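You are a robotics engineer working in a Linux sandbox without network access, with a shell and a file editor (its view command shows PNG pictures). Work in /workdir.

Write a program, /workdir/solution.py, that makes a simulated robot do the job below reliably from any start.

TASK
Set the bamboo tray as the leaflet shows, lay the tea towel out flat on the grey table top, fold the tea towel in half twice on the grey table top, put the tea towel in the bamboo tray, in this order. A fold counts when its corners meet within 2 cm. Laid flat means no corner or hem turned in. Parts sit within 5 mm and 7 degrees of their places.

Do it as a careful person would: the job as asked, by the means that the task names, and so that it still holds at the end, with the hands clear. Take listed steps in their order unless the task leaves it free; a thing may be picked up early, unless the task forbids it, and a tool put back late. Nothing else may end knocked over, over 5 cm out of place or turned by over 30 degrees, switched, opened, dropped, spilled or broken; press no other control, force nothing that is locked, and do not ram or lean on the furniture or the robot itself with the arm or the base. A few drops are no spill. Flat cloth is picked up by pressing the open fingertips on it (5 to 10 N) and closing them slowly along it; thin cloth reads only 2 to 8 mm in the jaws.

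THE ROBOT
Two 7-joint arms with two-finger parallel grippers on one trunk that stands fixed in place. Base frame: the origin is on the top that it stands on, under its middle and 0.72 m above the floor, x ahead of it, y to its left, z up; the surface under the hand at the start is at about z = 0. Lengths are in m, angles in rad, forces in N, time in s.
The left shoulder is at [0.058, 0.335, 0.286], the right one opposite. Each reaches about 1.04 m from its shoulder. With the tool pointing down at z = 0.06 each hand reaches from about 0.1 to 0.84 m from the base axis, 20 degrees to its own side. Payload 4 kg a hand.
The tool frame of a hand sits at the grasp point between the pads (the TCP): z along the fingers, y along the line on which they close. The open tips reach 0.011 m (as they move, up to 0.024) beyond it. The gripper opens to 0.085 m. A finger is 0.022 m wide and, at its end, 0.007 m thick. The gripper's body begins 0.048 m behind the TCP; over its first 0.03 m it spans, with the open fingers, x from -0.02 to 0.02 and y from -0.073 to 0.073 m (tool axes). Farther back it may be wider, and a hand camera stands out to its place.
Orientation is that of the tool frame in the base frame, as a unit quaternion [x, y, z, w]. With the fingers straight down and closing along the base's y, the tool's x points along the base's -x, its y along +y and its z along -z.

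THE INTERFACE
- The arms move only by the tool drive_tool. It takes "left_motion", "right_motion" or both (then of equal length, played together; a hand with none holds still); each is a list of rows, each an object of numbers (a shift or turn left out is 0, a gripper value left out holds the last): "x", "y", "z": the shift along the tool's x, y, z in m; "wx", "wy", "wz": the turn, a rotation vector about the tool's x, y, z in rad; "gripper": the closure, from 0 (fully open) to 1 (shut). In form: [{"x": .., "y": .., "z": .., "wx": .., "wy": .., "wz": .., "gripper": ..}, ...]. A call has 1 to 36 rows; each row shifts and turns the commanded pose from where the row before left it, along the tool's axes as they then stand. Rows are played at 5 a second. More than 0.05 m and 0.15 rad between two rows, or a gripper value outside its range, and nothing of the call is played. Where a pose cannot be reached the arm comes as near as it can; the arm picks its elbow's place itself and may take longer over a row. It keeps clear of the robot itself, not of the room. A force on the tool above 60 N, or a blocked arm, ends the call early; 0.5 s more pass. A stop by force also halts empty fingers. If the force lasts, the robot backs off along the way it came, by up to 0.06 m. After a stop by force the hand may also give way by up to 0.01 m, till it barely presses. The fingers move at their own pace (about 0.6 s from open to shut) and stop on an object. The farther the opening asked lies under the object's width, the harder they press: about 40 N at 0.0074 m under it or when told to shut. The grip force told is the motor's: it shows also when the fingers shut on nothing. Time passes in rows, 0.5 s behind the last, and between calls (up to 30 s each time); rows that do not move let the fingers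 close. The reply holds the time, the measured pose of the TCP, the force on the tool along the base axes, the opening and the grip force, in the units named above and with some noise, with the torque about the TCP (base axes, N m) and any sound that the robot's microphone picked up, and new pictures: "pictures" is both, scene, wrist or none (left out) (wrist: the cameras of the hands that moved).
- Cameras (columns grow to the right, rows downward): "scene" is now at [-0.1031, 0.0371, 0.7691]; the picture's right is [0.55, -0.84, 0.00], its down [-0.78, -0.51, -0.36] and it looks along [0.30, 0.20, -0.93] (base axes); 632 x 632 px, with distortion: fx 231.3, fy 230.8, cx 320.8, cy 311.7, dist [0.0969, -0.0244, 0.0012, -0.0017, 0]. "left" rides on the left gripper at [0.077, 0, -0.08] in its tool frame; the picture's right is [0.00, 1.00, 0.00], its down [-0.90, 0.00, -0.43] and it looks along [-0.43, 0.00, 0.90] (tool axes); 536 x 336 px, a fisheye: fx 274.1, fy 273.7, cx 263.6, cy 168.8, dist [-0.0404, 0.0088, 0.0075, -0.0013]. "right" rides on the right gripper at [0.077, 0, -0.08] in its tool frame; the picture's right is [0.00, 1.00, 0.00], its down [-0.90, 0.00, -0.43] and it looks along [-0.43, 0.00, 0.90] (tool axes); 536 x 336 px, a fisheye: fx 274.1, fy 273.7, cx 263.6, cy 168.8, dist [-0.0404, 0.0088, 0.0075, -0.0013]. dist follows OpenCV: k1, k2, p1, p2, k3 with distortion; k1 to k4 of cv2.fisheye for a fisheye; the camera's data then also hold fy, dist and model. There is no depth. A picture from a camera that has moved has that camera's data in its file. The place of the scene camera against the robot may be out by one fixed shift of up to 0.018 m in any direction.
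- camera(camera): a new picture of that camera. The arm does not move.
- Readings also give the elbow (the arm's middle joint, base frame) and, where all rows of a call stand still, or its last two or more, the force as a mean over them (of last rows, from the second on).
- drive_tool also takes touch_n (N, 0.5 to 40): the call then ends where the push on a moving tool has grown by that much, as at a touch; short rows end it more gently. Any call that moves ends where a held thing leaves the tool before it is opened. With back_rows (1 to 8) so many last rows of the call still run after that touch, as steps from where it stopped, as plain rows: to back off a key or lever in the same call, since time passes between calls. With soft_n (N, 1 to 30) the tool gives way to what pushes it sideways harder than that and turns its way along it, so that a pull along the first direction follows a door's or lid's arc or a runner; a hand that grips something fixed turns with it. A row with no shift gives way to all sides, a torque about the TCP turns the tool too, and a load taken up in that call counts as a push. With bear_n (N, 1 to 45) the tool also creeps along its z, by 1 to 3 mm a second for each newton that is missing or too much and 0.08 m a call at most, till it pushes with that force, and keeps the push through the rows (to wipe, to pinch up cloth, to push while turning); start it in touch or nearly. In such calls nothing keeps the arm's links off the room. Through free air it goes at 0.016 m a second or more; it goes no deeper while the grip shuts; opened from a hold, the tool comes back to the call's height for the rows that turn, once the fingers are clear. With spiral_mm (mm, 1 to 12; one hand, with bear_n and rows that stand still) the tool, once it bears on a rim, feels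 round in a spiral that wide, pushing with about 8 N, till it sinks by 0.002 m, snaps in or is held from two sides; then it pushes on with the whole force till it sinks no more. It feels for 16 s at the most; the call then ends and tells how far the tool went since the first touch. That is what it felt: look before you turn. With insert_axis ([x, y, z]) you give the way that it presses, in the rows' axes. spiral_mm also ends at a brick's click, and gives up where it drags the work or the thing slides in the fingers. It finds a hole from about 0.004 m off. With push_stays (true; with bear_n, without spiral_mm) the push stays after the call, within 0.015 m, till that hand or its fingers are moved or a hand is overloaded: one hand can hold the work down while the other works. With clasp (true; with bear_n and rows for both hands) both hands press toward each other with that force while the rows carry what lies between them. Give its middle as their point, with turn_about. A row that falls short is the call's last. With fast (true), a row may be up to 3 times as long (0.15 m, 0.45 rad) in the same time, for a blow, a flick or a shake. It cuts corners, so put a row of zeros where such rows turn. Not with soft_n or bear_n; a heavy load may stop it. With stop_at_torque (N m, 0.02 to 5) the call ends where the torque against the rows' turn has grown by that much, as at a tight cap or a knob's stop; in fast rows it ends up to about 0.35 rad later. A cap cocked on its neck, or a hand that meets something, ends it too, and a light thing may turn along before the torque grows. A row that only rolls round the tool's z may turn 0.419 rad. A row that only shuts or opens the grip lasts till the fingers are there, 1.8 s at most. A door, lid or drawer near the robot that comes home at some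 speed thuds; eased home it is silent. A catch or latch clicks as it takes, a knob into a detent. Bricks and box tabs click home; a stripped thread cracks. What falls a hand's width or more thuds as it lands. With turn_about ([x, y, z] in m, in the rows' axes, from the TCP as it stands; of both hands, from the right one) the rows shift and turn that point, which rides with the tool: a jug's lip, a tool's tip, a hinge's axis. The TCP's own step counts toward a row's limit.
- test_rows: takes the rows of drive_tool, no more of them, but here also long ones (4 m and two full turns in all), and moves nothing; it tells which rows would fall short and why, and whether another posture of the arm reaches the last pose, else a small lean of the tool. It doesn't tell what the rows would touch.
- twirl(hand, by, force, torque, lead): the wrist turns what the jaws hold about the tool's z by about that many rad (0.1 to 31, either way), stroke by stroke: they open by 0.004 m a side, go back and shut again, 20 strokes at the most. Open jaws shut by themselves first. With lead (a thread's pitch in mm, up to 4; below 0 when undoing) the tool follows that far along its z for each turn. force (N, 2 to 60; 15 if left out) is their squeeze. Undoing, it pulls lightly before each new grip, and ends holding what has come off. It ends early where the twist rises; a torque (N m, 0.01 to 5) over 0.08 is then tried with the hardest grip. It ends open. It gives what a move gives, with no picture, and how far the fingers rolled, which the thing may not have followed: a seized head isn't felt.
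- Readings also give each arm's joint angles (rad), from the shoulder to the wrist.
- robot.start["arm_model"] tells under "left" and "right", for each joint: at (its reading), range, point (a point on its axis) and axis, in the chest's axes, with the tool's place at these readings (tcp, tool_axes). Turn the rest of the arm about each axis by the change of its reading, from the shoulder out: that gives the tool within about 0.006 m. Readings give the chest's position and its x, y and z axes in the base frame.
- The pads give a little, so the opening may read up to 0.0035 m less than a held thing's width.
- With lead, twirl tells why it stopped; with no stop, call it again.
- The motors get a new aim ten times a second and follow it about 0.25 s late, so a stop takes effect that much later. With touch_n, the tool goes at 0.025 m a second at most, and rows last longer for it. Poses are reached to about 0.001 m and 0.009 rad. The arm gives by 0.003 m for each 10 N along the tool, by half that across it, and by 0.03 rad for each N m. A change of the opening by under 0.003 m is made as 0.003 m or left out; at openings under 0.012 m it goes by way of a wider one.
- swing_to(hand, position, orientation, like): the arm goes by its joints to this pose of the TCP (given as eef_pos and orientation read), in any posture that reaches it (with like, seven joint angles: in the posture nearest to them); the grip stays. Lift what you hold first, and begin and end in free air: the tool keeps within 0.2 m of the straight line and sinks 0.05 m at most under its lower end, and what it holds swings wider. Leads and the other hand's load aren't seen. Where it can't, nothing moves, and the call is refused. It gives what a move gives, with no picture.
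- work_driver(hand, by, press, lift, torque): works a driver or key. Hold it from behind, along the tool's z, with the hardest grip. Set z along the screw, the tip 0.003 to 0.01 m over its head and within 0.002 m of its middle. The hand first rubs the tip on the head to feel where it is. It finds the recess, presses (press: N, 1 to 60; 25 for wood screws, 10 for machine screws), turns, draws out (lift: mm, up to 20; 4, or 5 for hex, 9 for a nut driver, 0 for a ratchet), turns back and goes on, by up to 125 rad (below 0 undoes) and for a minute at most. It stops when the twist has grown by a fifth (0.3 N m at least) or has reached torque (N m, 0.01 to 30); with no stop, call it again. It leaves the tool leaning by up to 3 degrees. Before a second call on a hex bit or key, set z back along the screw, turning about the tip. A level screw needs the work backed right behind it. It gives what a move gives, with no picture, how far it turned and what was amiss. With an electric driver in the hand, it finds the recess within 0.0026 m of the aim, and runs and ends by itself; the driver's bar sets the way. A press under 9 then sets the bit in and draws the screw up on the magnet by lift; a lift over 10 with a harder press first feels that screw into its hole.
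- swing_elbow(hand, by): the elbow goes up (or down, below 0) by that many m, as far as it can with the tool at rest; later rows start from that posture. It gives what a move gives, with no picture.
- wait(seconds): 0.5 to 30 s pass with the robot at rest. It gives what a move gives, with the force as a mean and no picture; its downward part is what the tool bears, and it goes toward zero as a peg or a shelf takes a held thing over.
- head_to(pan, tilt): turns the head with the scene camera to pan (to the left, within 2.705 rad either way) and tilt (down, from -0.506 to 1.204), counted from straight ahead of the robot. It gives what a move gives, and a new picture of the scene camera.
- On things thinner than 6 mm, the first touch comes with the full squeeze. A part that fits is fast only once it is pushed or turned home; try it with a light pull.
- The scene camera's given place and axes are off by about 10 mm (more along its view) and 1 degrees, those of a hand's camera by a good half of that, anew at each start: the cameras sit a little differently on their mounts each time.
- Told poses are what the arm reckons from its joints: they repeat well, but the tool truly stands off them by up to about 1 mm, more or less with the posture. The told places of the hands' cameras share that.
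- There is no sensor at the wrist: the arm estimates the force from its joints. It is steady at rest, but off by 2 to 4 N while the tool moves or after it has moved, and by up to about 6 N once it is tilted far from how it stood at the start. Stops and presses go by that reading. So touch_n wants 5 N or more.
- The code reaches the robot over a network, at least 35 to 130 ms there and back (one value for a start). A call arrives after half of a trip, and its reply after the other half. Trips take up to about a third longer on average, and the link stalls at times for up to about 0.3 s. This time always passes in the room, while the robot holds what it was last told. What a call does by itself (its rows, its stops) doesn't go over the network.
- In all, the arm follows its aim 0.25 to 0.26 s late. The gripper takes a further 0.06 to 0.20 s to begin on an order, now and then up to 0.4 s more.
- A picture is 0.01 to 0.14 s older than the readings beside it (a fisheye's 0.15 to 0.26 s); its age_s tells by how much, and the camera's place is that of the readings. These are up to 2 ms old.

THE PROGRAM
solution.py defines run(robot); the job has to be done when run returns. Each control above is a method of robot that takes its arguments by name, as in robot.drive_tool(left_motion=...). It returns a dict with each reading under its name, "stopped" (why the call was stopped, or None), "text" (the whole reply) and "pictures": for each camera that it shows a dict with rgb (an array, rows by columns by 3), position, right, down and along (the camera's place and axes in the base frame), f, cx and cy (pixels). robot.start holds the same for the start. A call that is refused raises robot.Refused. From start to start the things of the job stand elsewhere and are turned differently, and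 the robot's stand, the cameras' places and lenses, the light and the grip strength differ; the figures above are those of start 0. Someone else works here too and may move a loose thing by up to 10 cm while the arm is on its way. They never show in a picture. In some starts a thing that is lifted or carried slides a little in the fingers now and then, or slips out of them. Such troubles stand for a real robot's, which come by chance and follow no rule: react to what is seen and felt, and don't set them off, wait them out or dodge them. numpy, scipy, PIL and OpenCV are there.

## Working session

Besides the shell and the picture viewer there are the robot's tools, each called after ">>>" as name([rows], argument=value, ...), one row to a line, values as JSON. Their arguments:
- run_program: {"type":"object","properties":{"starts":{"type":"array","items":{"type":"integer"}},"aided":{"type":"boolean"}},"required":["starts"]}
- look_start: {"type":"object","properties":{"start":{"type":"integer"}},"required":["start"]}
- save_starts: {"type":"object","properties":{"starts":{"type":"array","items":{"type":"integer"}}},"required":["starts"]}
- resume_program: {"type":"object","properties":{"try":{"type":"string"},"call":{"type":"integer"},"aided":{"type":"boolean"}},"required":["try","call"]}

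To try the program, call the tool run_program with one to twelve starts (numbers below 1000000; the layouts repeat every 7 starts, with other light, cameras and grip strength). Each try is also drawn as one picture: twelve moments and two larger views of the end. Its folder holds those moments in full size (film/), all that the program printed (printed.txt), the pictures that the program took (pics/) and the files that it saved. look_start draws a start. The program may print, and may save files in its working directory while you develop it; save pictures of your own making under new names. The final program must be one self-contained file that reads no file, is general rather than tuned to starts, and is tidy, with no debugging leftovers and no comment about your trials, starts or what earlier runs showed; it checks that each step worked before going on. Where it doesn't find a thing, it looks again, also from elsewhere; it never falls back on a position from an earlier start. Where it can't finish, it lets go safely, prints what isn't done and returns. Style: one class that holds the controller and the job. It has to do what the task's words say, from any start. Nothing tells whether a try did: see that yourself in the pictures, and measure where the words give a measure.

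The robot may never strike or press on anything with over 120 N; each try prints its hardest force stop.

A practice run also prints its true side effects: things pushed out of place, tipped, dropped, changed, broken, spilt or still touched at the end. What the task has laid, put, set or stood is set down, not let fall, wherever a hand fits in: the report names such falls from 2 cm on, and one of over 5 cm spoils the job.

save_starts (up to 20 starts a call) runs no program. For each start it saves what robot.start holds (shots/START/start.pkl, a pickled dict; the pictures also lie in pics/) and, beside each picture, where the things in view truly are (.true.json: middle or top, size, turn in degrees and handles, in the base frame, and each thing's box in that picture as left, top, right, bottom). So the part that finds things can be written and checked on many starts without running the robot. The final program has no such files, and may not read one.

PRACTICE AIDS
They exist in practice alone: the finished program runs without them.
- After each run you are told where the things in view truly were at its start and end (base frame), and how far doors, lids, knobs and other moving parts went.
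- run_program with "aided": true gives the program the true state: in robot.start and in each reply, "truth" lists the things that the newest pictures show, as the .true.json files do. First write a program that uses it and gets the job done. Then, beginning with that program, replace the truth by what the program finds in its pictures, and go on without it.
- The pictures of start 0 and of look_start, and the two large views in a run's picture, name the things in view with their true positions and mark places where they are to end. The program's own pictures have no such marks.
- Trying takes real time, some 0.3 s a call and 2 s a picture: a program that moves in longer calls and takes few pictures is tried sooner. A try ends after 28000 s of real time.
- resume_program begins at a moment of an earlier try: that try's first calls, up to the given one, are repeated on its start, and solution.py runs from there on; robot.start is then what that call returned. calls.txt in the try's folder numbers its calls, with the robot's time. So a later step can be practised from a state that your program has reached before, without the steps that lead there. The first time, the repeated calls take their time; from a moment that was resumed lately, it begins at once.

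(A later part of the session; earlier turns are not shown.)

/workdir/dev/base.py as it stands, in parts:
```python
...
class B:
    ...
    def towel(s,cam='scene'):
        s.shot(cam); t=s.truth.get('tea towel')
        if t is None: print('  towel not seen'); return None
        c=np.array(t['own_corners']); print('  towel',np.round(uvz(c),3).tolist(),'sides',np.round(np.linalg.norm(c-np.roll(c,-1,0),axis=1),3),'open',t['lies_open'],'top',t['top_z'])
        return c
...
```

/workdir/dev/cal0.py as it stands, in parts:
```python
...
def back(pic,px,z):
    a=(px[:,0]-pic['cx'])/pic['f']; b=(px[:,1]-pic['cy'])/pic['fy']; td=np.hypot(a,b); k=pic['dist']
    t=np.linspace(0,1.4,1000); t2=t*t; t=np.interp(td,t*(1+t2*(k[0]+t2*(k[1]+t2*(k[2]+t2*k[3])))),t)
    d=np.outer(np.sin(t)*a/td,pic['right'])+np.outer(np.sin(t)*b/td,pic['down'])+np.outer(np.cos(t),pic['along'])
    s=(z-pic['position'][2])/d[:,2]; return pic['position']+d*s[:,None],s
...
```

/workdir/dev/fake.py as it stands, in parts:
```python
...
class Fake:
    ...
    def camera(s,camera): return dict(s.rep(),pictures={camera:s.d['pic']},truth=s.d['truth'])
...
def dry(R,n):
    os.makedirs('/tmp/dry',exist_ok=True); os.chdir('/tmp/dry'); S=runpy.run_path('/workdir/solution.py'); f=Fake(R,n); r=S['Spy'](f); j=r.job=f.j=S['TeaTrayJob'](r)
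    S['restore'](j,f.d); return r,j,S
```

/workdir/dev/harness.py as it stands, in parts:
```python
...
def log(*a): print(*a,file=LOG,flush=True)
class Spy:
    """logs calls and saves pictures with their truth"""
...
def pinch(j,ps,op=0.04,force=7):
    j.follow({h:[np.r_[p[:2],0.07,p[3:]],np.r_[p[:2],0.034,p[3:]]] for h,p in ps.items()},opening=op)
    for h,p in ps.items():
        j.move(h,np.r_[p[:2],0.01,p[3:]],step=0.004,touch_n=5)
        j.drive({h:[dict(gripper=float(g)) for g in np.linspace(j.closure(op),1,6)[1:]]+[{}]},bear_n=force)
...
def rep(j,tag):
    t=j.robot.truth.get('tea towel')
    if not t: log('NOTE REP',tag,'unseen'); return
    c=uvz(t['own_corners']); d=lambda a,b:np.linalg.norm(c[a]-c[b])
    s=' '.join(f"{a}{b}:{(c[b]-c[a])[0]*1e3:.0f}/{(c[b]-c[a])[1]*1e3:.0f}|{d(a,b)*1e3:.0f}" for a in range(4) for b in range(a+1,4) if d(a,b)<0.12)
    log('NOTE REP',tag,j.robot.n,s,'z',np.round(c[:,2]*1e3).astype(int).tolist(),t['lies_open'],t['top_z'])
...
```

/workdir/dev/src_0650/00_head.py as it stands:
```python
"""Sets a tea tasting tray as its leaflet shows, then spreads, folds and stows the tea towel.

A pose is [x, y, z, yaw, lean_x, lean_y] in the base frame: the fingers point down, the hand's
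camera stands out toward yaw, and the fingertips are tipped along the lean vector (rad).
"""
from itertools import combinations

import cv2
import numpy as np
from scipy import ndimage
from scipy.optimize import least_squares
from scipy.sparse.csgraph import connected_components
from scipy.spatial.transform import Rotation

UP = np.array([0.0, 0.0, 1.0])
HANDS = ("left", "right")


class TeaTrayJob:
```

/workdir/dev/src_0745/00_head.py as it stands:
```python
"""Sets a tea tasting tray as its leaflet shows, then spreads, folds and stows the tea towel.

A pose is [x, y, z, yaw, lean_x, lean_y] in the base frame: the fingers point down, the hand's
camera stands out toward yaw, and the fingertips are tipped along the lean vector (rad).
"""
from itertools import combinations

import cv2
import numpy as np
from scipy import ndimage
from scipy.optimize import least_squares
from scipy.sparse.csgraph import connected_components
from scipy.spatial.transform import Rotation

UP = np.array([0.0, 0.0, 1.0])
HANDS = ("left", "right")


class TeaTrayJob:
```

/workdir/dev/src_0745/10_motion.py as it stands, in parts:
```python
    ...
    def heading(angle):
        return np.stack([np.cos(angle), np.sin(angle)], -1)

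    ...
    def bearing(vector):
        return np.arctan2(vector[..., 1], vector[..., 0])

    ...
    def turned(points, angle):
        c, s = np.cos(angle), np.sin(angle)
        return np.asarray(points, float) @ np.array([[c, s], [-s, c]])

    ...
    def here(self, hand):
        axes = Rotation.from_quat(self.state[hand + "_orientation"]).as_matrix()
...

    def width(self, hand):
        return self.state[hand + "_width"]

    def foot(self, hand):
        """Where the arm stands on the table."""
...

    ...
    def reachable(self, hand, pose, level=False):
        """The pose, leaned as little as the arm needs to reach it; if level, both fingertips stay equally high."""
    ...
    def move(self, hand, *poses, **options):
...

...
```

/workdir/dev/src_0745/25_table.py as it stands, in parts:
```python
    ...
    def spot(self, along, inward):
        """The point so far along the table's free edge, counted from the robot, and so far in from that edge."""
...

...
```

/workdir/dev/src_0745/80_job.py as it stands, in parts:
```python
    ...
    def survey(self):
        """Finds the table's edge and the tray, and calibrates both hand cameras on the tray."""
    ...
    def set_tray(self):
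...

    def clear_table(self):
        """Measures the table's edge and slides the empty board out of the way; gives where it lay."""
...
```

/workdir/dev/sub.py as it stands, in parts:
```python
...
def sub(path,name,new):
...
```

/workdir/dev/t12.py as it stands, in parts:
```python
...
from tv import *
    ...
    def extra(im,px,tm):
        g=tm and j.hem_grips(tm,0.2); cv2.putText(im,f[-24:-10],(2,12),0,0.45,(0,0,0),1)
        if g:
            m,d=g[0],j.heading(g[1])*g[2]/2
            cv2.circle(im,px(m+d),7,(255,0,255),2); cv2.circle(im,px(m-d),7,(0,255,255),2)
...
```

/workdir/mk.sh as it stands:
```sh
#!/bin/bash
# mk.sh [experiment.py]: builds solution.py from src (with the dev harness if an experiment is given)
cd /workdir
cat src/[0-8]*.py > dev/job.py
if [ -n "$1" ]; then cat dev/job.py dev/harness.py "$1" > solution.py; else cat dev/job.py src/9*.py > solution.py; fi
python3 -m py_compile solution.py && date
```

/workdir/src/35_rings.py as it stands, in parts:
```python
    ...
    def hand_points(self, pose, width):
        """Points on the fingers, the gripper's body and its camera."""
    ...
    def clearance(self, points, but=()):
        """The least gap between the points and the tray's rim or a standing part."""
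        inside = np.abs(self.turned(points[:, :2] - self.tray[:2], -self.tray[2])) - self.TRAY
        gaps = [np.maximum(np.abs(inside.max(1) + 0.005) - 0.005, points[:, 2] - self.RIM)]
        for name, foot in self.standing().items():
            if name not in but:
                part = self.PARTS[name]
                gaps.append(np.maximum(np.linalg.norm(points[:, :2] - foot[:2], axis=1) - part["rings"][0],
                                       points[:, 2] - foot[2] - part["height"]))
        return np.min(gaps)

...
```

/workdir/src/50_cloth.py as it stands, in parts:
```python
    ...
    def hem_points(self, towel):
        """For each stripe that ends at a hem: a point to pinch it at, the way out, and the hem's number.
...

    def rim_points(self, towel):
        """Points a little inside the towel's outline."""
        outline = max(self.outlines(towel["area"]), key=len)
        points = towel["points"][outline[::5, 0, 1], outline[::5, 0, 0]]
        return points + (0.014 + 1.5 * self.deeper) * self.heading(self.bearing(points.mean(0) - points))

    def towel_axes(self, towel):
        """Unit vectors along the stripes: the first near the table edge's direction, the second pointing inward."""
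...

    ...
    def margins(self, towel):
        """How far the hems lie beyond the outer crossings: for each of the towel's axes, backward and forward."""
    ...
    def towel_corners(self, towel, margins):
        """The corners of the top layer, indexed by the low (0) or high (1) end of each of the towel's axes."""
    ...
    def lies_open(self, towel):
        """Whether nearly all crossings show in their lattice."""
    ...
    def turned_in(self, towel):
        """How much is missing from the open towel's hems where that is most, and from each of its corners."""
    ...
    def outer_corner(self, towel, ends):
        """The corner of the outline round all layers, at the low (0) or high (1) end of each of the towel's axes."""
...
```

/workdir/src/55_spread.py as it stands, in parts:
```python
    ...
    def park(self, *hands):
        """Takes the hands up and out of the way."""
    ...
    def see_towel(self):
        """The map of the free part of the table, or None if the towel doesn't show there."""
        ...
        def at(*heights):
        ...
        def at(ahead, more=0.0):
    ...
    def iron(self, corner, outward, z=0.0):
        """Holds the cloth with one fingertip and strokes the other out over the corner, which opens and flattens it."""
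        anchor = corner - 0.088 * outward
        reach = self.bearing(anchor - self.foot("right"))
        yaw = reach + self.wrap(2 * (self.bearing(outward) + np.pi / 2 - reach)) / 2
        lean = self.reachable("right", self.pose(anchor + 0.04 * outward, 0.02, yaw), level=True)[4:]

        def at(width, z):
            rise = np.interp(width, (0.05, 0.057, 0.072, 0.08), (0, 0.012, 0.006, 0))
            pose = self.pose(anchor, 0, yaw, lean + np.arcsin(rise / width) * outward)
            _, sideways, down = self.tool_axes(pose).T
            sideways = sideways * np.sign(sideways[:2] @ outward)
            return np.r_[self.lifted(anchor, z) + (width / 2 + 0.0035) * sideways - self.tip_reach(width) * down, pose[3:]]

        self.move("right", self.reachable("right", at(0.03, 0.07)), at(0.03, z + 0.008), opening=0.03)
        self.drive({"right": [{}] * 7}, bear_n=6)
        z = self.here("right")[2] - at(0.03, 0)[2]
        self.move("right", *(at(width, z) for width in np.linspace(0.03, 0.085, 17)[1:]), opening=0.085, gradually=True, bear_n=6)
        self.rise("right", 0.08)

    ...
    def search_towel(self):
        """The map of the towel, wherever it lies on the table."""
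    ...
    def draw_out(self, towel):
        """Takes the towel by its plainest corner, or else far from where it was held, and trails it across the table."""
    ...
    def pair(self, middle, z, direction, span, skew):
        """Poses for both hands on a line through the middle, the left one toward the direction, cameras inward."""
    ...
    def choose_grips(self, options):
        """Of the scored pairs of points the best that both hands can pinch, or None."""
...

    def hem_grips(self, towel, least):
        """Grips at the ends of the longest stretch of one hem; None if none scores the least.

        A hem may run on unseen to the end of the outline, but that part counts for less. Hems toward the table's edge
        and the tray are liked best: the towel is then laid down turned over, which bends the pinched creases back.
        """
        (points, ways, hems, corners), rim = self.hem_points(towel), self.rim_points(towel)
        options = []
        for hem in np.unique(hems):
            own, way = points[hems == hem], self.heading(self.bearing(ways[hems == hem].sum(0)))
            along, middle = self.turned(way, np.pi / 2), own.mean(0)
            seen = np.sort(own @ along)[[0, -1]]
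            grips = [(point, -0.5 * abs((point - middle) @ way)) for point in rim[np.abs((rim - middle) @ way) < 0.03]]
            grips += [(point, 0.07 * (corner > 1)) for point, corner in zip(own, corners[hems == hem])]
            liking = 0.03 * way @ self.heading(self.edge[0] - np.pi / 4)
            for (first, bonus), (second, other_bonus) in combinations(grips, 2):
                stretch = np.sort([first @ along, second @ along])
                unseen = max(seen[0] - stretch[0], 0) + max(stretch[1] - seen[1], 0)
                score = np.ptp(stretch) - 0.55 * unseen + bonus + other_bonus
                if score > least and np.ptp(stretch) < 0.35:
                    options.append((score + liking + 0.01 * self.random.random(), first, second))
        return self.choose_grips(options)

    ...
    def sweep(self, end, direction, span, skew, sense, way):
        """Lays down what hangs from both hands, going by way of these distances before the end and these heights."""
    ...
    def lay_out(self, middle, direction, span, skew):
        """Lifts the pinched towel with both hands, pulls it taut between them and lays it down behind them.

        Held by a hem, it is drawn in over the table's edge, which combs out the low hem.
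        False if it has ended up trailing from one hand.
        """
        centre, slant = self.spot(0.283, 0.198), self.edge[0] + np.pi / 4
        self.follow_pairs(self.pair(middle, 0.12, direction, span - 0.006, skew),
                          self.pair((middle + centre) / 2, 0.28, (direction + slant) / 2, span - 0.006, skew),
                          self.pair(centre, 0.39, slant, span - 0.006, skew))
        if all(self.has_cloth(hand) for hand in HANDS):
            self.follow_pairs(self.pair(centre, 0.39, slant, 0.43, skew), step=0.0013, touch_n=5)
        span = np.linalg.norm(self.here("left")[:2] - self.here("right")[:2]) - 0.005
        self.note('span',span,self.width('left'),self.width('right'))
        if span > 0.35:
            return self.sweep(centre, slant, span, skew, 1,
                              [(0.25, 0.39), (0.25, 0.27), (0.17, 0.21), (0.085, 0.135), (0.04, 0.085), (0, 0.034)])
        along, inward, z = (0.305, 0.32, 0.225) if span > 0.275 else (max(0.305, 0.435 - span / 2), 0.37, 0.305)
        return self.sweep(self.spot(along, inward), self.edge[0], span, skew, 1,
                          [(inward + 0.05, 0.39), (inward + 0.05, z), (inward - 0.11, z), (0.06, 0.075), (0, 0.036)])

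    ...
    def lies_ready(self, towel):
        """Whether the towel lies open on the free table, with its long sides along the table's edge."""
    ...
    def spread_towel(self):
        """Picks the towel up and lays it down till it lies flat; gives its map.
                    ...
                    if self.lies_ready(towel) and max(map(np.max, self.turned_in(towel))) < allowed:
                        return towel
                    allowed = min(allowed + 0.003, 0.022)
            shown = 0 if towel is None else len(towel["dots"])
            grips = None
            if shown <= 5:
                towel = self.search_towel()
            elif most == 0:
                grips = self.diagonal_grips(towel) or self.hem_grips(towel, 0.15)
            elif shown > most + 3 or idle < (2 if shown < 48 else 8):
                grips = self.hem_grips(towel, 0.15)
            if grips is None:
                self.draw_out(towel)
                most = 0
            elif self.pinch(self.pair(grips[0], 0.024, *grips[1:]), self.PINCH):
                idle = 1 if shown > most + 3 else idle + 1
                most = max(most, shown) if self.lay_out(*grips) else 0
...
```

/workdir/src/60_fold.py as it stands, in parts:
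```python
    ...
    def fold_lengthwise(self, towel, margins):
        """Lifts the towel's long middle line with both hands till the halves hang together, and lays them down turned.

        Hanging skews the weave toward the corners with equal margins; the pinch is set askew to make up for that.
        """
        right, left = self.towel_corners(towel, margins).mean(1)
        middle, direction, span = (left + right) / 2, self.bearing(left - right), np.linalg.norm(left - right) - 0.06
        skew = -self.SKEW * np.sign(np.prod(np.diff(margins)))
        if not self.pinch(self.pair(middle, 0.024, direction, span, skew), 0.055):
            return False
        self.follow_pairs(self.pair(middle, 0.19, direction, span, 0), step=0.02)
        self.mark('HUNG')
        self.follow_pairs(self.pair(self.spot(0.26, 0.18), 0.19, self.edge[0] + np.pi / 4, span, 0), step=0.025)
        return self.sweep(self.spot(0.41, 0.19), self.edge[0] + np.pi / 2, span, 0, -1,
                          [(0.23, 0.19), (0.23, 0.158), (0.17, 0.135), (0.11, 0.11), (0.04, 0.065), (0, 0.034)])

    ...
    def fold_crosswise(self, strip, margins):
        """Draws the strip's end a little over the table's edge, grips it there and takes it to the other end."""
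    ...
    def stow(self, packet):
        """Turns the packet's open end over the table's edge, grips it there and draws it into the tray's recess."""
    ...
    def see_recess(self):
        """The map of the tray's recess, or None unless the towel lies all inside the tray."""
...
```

```bash
cd /workdir && cat >> dev/harness.py <<'E'
def dogs(j,t):
    c=np.array(j.robot.truth['tea towel']['own_corners']); I=j.towel_corners(t,j.margins(t)).reshape(4,2); ax=j.towel_axes(t); out={}
    for i,s in zip(I,np.array([[-1,-1],[-1,1],[1,-1],[1,1]])):
        k=np.linalg.norm(c[:,:2]-i,axis=1).argmin(); d=s@ax/2**.5
        out[int(k)]=dict(c=i,d=d,tip=(i-c[k,:2])@d,side=(i-c[k,:2])@j.turned(d,np.pi/2),z=c[k,2],g=any(np.linalg.norm(h-i)<0.09 for h in j.held))
    return out
def dtxt(D): return ' '.join(f"{k}{'*' if D[k]['g'] else ':'}{D[k]['tip']*1e3:.0f}/{D[k]['side']*1e3:.0f}/z{D[k]['z']*1e3:.0f}" for k in sorted(D))
rng=np.random.default_rng(int(time.time()*1e6)%2**31)
END=[1e9]
def mark(j,tag):
    r=j.robot; r.towel=True
    if 'tea towel' not in r.truth: log('NOTE X',tag,r.n); return
    if tag in('SEEN','IRONED'):
        t=sys._getframe(2).f_locals['towel']
        if t is None or not j.lies_open(t): log('NOTE X shut',r.n,r.truth['tea towel']['lies_open'])
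        else: h,c=j.turned_in(t); log('NOTE X',dict(SEEN='open',IRONED='iron')[tag],r.n,dtxt(dogs(j,t)),'seen %.0f/%.0f'%(h*1e3,c.max()*1e3),'R'*int(j.lies_ready(t)))
        if j.state['time_s']>END[0] and not j.lies_ready(t): raise RuntimeError('time')
        return
    if tag=='HUNG': r.camera(camera='scene')
    rep(j,tag)
import sys
E
cat > dev/c6.py <<'E'
def run(robot):
    r=Spy(robot); j=r.job=TeaTrayJob(r); END[0]=930
    try:
        j.survey(); j.set_tray(); j.clear_table(); r.towel=True
        while j.state['time_s']<END[0]-120:
            j.held=[]; j.draw_out(j.search_towel()); j.held=[j.here('left')[:2]]
            t=j.spread_towel(); m=j.margins(t); rep(j,'FLAT'); j.SKEW=rng.choice([0.17,0.34]); log('NOTE X k',j.SKEW)
            if not j.fold_lengthwise(t,m): continue
            s=j.see_towel(); rep(j,'FOLD1'); m=np.array([m[1][::-1],m[0]])
            c=np.array(r.truth['tea towel']['own_corners'])
            if max(np.linalg.norm(c[0]-c[1]),np.linalg.norm(c[2]-c[3]))>0.03: continue
            if rng.random()<0.5:
                for e,p in enumerate(j.towel_corners(s,m)[0]): j.iron(p,[-1,2*e-1]@j.towel_axes(s)/2**.5,0.003)
                s=j.see_towel(); rep(j,'IRON1')
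            j.fold_crosswise(s,m); p=j.see_towel(); rep(j,'FOLD2')
            j.iron(j.outer_corner(p,(0,1)),[-1,1]@j.towel_axes(p)/2**.5,0.006); p=j.see_towel(); rep(j,'IRON2')
            j.stow(p); j.see_recess(); rep(j,'STOWED')
    except RuntimeError as e: log('NOTE X end',e)
E
./mk.sh dev/c6.py && cat > dev/t11.py <<'E'
import sys; sys.path.insert(0,'/workdir/dev')
from fake import *
r,j,S=dry('056_start83',283); j.note=lambda *a:None; j.mark=lambda *a:None; f=r._r
least=[1]; d0=f.drive_tool
def drive(**k):
    for i in range(len(k.get('left_motion',k.get('right_motion')))):
        out=d0(**{h:[k[h][i]] for h in k if 'motion' in h})
        for h in ('left','right'):
            P=j.hand_points(j.here(h),j.width(h)); P=P[P[:,2]>0.03]
            least[0]=min(least[0],j.clearance(P))
    return out
f.drive_tool=drive
def show(*a): print(*a,round(least[0],3)); least[0]=1
for span in (0.16,0.2,0.24,0.27,0.29,0.32,0.345,0.38,0.43):
    j.park('left','right'); fp=j.follow_pairs
    j.follow_pairs=lambda *p,**k: None if 'touch_n' in k else fp(*p,**k)
    g=(j.spot(0.28,0.2),j.edge[0]+0.8,span,0.45*(span<0.225)); j.pinch(j.pair(g[0],0.024,*g[1:]),0.038); least[0]=1; j.lay_out(*g); j.follow_pairs=fp; show(span)
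j.towel_corners=lambda t,m:j.spot(*np.meshgrid([0.14,0.5],[0.05,0.33],indexing='ij'))
for j.SKEW in (-0.34,0.34): j.park('left','right'); j.fold_lengthwise(None,np.array([[1,2],[1,2]])); show('fold',j.SKEW)
for k,c in enumerate(j.towel_corners(0,0).reshape(4,2)): j.park('left'); j.iron(c,j.heading(j.edge[0]+np.radians([-135,135,-45,45][k]))); show('iron',k)
E
python3 dev/t11.py; cat > dev/t17.py <<'E'
import sys; sys.path.insert(0,'/workdir/dev')
from tv import *
import re
L=[]
for R in sorted(glob.glob('/workdir/runs/056*')):
    on=False
    for l in open(R+'/log.txt'):
        m=re.match(r'NOTE span ([.0-9]+)',l)
        if m: on=float(m.group(1))>0.37
        m=re.match(r'NOTE X shut (\d+)',l)
        if m and on: L.append(R+f'/p{int(m.group(1)):04d}_right.pkl'); on=False
print(' '.join(L))
E
python3 dev/t12.py 8 0.0021 $(python3 dev/t17.py) runs/056_start76/p0266_right.pkl runs/056_start76/p0283_right.pkl
```

```text
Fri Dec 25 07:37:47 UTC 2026
UNREACHABLE left [ 0.435  0.378  0.036 -1.907 -0.026 -0.076]
UNREACHABLE left [ 0.435  0.386  0.036 -1.907 -0.04  -0.113]
UNREACHABLE left [ 0.434  0.394  0.035 -1.907 -0.053 -0.151]
UNREACHABLE left [ 0.434  0.402  0.052 -1.907 -0.053 -0.151]
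UNREACHABLE left [ 0.434  0.402  0.068 -1.907 -0.04  -0.113]
0.16 0.023
UNREACHABLE left [ 0.435  0.378  0.036 -1.907 -0.026 -0.076]
UNREACHABLE left [ 0.435  0.386  0.036 -1.907 -0.04  -0.113]
UNREACHABLE left [ 0.434  0.394  0.035 -1.907 -0.053 -0.151]
UNREACHABLE left [ 0.434  0.402  0.052 -1.907 -0.053 -0.151]
UNREACHABLE left [ 0.434  0.402  0.068 -1.907 -0.04  -0.113]
0.2 0.023
0.24 0.039
0.27 0.039
0.29 0.031
0.32 0.016
0.345 0.004
0.38 0.03
UNREACHABLE left [ 0.409  0.369  0.052 -1.571  0.     0.173]
UNREACHABLE left [ 0.409  0.369  0.068 -1.571  0.     0.107]
0.43 0.01
fold -0.34 -0.004
fold 0.34 -0.004
iron 0 0.02
iron 1 0.218
iron 2 0.022
iron 3 -0.013
```

View /workdir/v/a.png

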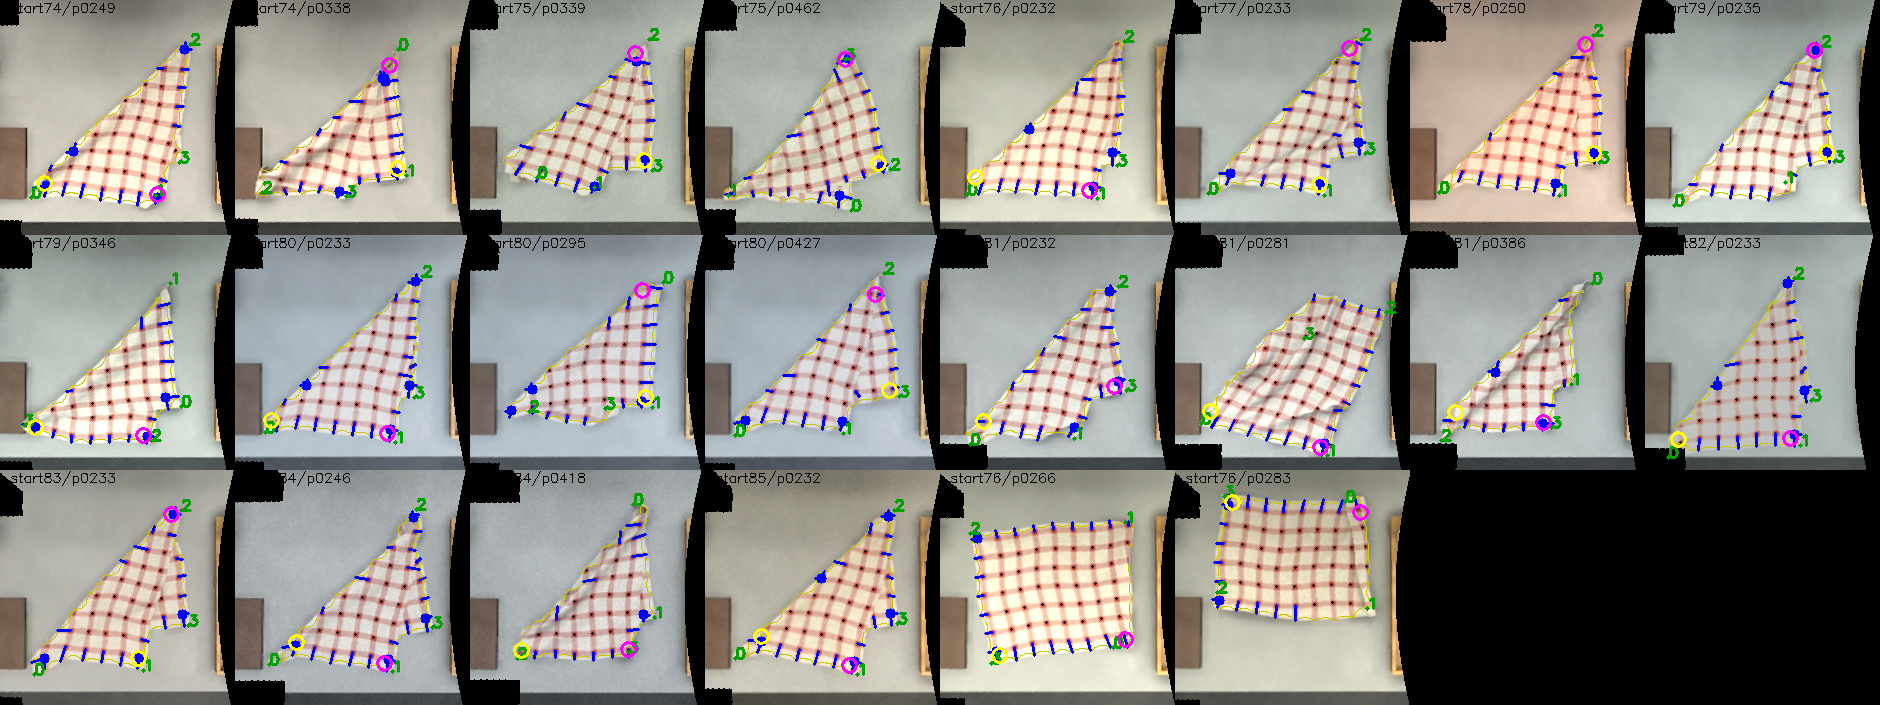

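```bash
cd /workdir && cat > /tmp/ed.py <<'E'
import sys; sys.path.insert(0,'/workdir/dev')
from sub import *
sub('src/55_spread.py','hem_grips','''
    def hem_grips(self, towel):
        """Grips at the ends of the longest stretch of one hem, or None.

        A hem may run on over another layer to the end of the outline; where its row of crossings doesn't show, it
        counts for less. Hems toward the table's edge and the tray are liked best: the towel is then laid down turned
        over, which bends the pinched creases back.
        """
        (points, ways, hems, corners), rim = self.hem_points(towel), self.rim_points(towel)
        options = []
        for hem in np.unique(hems):
            own, way = points[hems == hem], self.heading(self.bearing(ways[hems == hem].sum(0)))
            along, middle = self.turned(way, np.pi / 2), own.mean(0)
            row = self.crossings_beside(towel, hem) @ along
            grips = [(point, -0.5 * abs((point - middle) @ way)) for point in rim[np.abs((rim - middle) @ way) < 0.03]]
            grips += [(point, 0.12 * (corner > 1)) for point, corner in zip(own, corners[hems == hem])]
            liking = 0.03 * way @ self.heading(self.edge[0] - np.pi / 4)
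            for (first, bonus), (second, other_bonus) in combinations(grips, 2):
                stretch = np.sort([first @ along, second @ along])
                unseen = max(row.min() - stretch[0], 0) + max(stretch[1] - row.max(), 0)
                if 0.16 < np.ptp(stretch) < 0.35 and unseen < 0.6 * np.ptp(stretch):
                    score = np.ptp(stretch) - 0.5 * unseen + bonus + other_bonus + liking
                    options.append((score + 0.01 * self.random.random(), first, second))
        return self.choose_grips(options)
''')
rep('src/55_spread.py','self.hem_grips(towel, 0.15)','self.hem_grips(towel)',
'''(0.305, 0.32, 0.225) if span > 0.275 else (max(0.305, 0.435 - span / 2), 0.37, 0.305)''','''(0.465 - span / 2, 0.32, 0.225) if span > 0.275 else (0.435 - span / 2, 0.37, 0.305)''',
'''self.sweep(self.spot(along, inward), self.edge[0]''','''self.sweep(self.spot(min(along, 0.305 if span > 0.275 else 1), inward), self.edge[0]''',
'''        self.move("right", *(at(width, z) for width in np.linspace(0.03, 0.085, 17)[1:]), opening=0.085, gradually=True, bear_n=6)
''','''        widths = [width for width in np.linspace(0.03, 0.085, 17)[1:]
                  if width < 0.04 or self.clearance(self.hand_points(at(width, z), width)) > 0.003]
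        self.move("right", *(at(width, z) for width in widths), opening=widths[-1], gradually=True, bear_n=6)
''')
rep('src/55_spread.py','''        along, inward, z = (0.465 - span / 2, 0.32, 0.225) if span > 0.275 else (0.435 - span / 2, 0.37, 0.305)
        return self.sweep(self.spot(min(along, 0.305 if span > 0.275 else 1), inward), self.edge[0]''','''        along, inward, z = min(0.305, 0.467 - span / 2), 0.32, 0.225
        if span < 0.275:
            along, inward, z = max(0.305, 0.435 - span / 2), 0.37, 0.305
        return self.sweep(self.spot(along, inward), self.edge[0]''')
rep('src/50_cloth.py','''    def rim_points(''','''    def crossings_beside(self, towel, hem):
        """The row of crossings next to a hem, as far as it shows, also where the hem lies on another layer."""
        dots, ways = towel["dots"], towel["ways"]
        row = np.argwhere(towel["hems"] == hem).tolist()
        for dot, arm in row:
            for side in (1, 3):
                gaps = np.linalg.norm(dots - dots[dot] - self.PITCH * ways[dot, arm - side], axis=1)
                likeness = ways[gaps.argmin()] @ ways[dot, arm]
                beside = [gaps.argmin(), likeness.argmax()]
                if gaps.min() < 0.009 and likeness.max() > 0.96 and beside not in row:
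                    row.append(beside)
        return dots[[dot for dot, _ in row]]

    def rim_points(''')
rep('src/60_fold.py','self.spot(0.41, 0.19)','self.spot(0.398, 0.19)')
rep('dev/t12.py','j.hem_grips(tm,0.2)','j.hem_grips(tm)')
E
python3 /tmp/ed.py; ./mk.sh dev/c6.py; python3 dev/t11.py | grep -v UNR | tr '\n' ' '; python3 dev/t12.py 8 0.0021 $(python3 dev/t17.py) runs/056_start76/p0266_right.pkl runs/056_start76/p0283_right.pkl
```

```text
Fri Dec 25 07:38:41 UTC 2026
0.16 0.023 0.2 0.023 0.24 0.039 0.27 0.039 0.29 0.031 0.32 0.016 0.345 0.009 0.38 0.03 0.43 0.01 fold -0.34 0.008 fold 0.34 0.008 iron 0 0.032 iron 1 0.218 iron 2 0.018 iron 3 -0.008 
```

View /workdir/v/a.png

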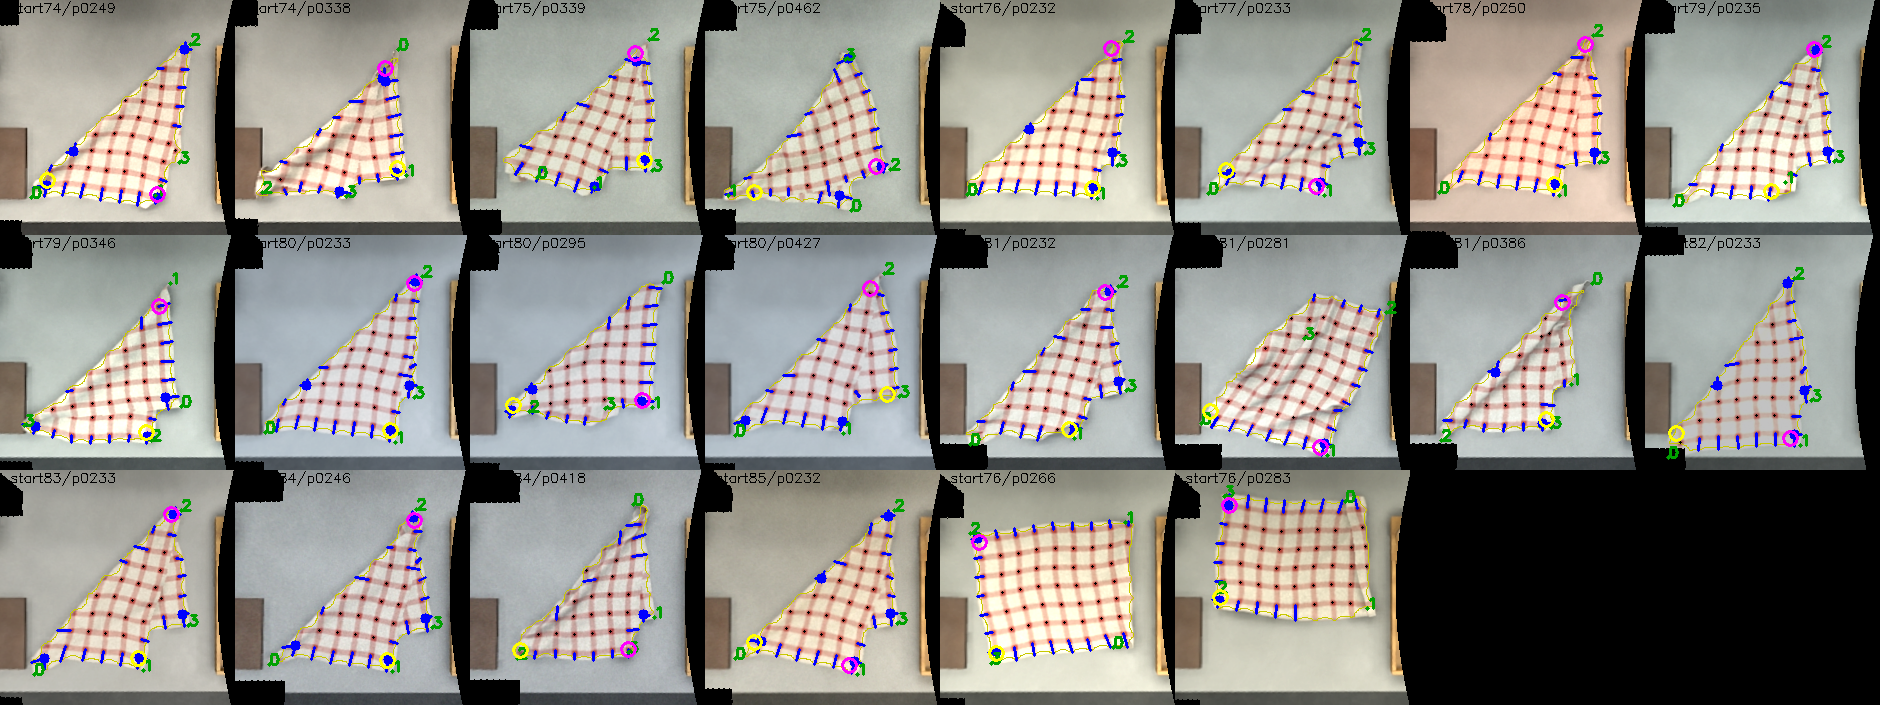

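```bash
cd /workdir && sed -i 's/            least\[0\]=min(least\[0\],j.clearance(P))/            least[0]=min(least[0],j.clearance(P))\n            if j.clearance(P)<0.002: print(h,np.round(np.r_[j.on_table(j.here(h)),j.here(h)[2:],j.width(h),j.clearance(P)],3))/' dev/t11.py && python3 dev/t11.py | grep -v UNR | tail -22
```

```text
0.27 0.039
0.29 0.031
0.32 0.016
0.345 0.009
0.38 0.03
0.43 0.01
fold -0.34 0.008
fold 0.34 0.008
iron 0 0.032
iron 1 0.218
iron 2 0.018
right [ 0.451  0.281  0.031 -0.    -0.     0.     0.03  -0.006]
right [ 0.451  0.281  0.031 -0.    -0.     0.     0.03  -0.006]
right [ 0.451  0.281  0.031 -0.    -0.     0.     0.03  -0.006]
right [ 0.451  0.281  0.031 -0.    -0.     0.     0.03  -0.006]
right [ 0.451  0.281  0.031 -0.    -0.     0.     0.03  -0.006]
right [ 0.451  0.281  0.031 -0.    -0.     0.     0.03  -0.006]
right [ 0.451  0.281  0.031 -0.    -0.     0.     0.03  -0.006]
right [ 0.451  0.281  0.031 -0.    -0.     0.     0.03  -0.006]
right [ 0.452  0.282  0.031 -0.     0.     0.     0.033 -0.007]
right [ 0.453  0.283  0.031 -0.     0.     0.     0.037 -0.008]
iron 3 -0.008
```

```bash
cd /workdir && grep -h "NOTE ready" runs/056*/log.txt | python3 -c "
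import sys,numpy as np
A=[]
for l in sys.stdin:
    a,b=eval('['+l[11:].replace('] [','],[')+']'); a=np.array(a); b=np.array(b)
    if np.ptp(a)>np.ptp(b)+0.04: A.append([a.min(),a.max(),b.min(),b.max()])
print(np.percentile(A,[0,10,50,90,100],axis=0).round(3))"; grep -h "NOTE board" runs/056*/log.txt | head -3
cat > /tmp/ed.py <<'E'
import sys; sys.path.insert(0,'/workdir/dev')
from sub import *
rep('src/55_spread.py','''        self.move("right", self.reachable("right", at(0.03, 0.07)), at(0.03, z + 0.008), opening=0.03)
''','''        widths = list(takewhile(lambda width: self.clearance(self.hand_points(at(width, z), width)) > 0,
                                np.linspace(0.03, 0.085, 17)[1:]))
        if not widths:
            return
        self.move("right", self.reachable("right", at(0.03, 0.07)), at(0.03, z + 0.008), opening=0.03)
''','''        widths = [width for width in np.linspace(0.03, 0.085, 17)[1:]
                  if width < 0.04 or self.clearance(self.hand_points(at(width, z), width)) > 0.003]
''','','min(0.305, 0.467 - span / 2)','min(0.301, 0.465 - span / 2)')
rep('src/00_head.py','import combinations','import combinations, takewhile')
rep('src/35_rings.py','''                gaps.append(np.maximum(np.linalg.norm(points[:, :2] - foot[:2], axis=1) - part["rings"][0],
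                                       points[:, 2] - foot[2] - part["height"]))
''','''                apart = np.linalg.norm(points[:, :2] - foot[:2], axis=1)
                for radius, top in ((part["rings"][0], part["rim"] + 0.002), (part["grip"] / 2, part["height"])):
                    gaps.append(np.maximum(apart - radius, points[:, 2] - foot[2] - top))
''')
E
python3 /tmp/ed.py; ./mk.sh dev/c6.py; sed -i 's/\[0.14,0.5\]/[0.13,0.49]/' dev/t11.py; python3 dev/t11.py | grep -v UNR | tail -7
```

```text
[[0.089 0.456 0.054 0.35 ]
 [0.11  0.473 0.06  0.358]
 [0.123 0.485 0.078 0.366]
 [0.135 0.497 0.085 0.384]
 [0.144 0.514 0.107 0.389]]
NOTE board [0.1627, -0.1705, 0.777] [0.1601, -0.1742, 0.7857]
NOTE board [0.1613, -0.1686, 0.7679] [0.1602, -0.174, 0.7865]
NOTE board [0.1618, -0.1699, 0.7742] [0.1596, -0.1736, 0.7857]
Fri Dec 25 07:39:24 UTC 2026
fold 0.34 0.008
iron 0 0.032
iron 1 0.219
iron 2 0.022
right [ 0.443  0.283  0.031 -0.     0.    -0.     0.037  0.002]
right [ 0.445  0.285  0.03  -0.     0.    -0.     0.04   0.   ]
iron 3 0.0
```

```bash
cd /workdir && sed -i 's/min(0.301, 0.465 - span \/ 2)/min(0.304, 0.466 - span \/ 2)/' src/55_spread.py && ./mk.sh dev/c6.py
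```

```text
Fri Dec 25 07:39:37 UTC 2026
```

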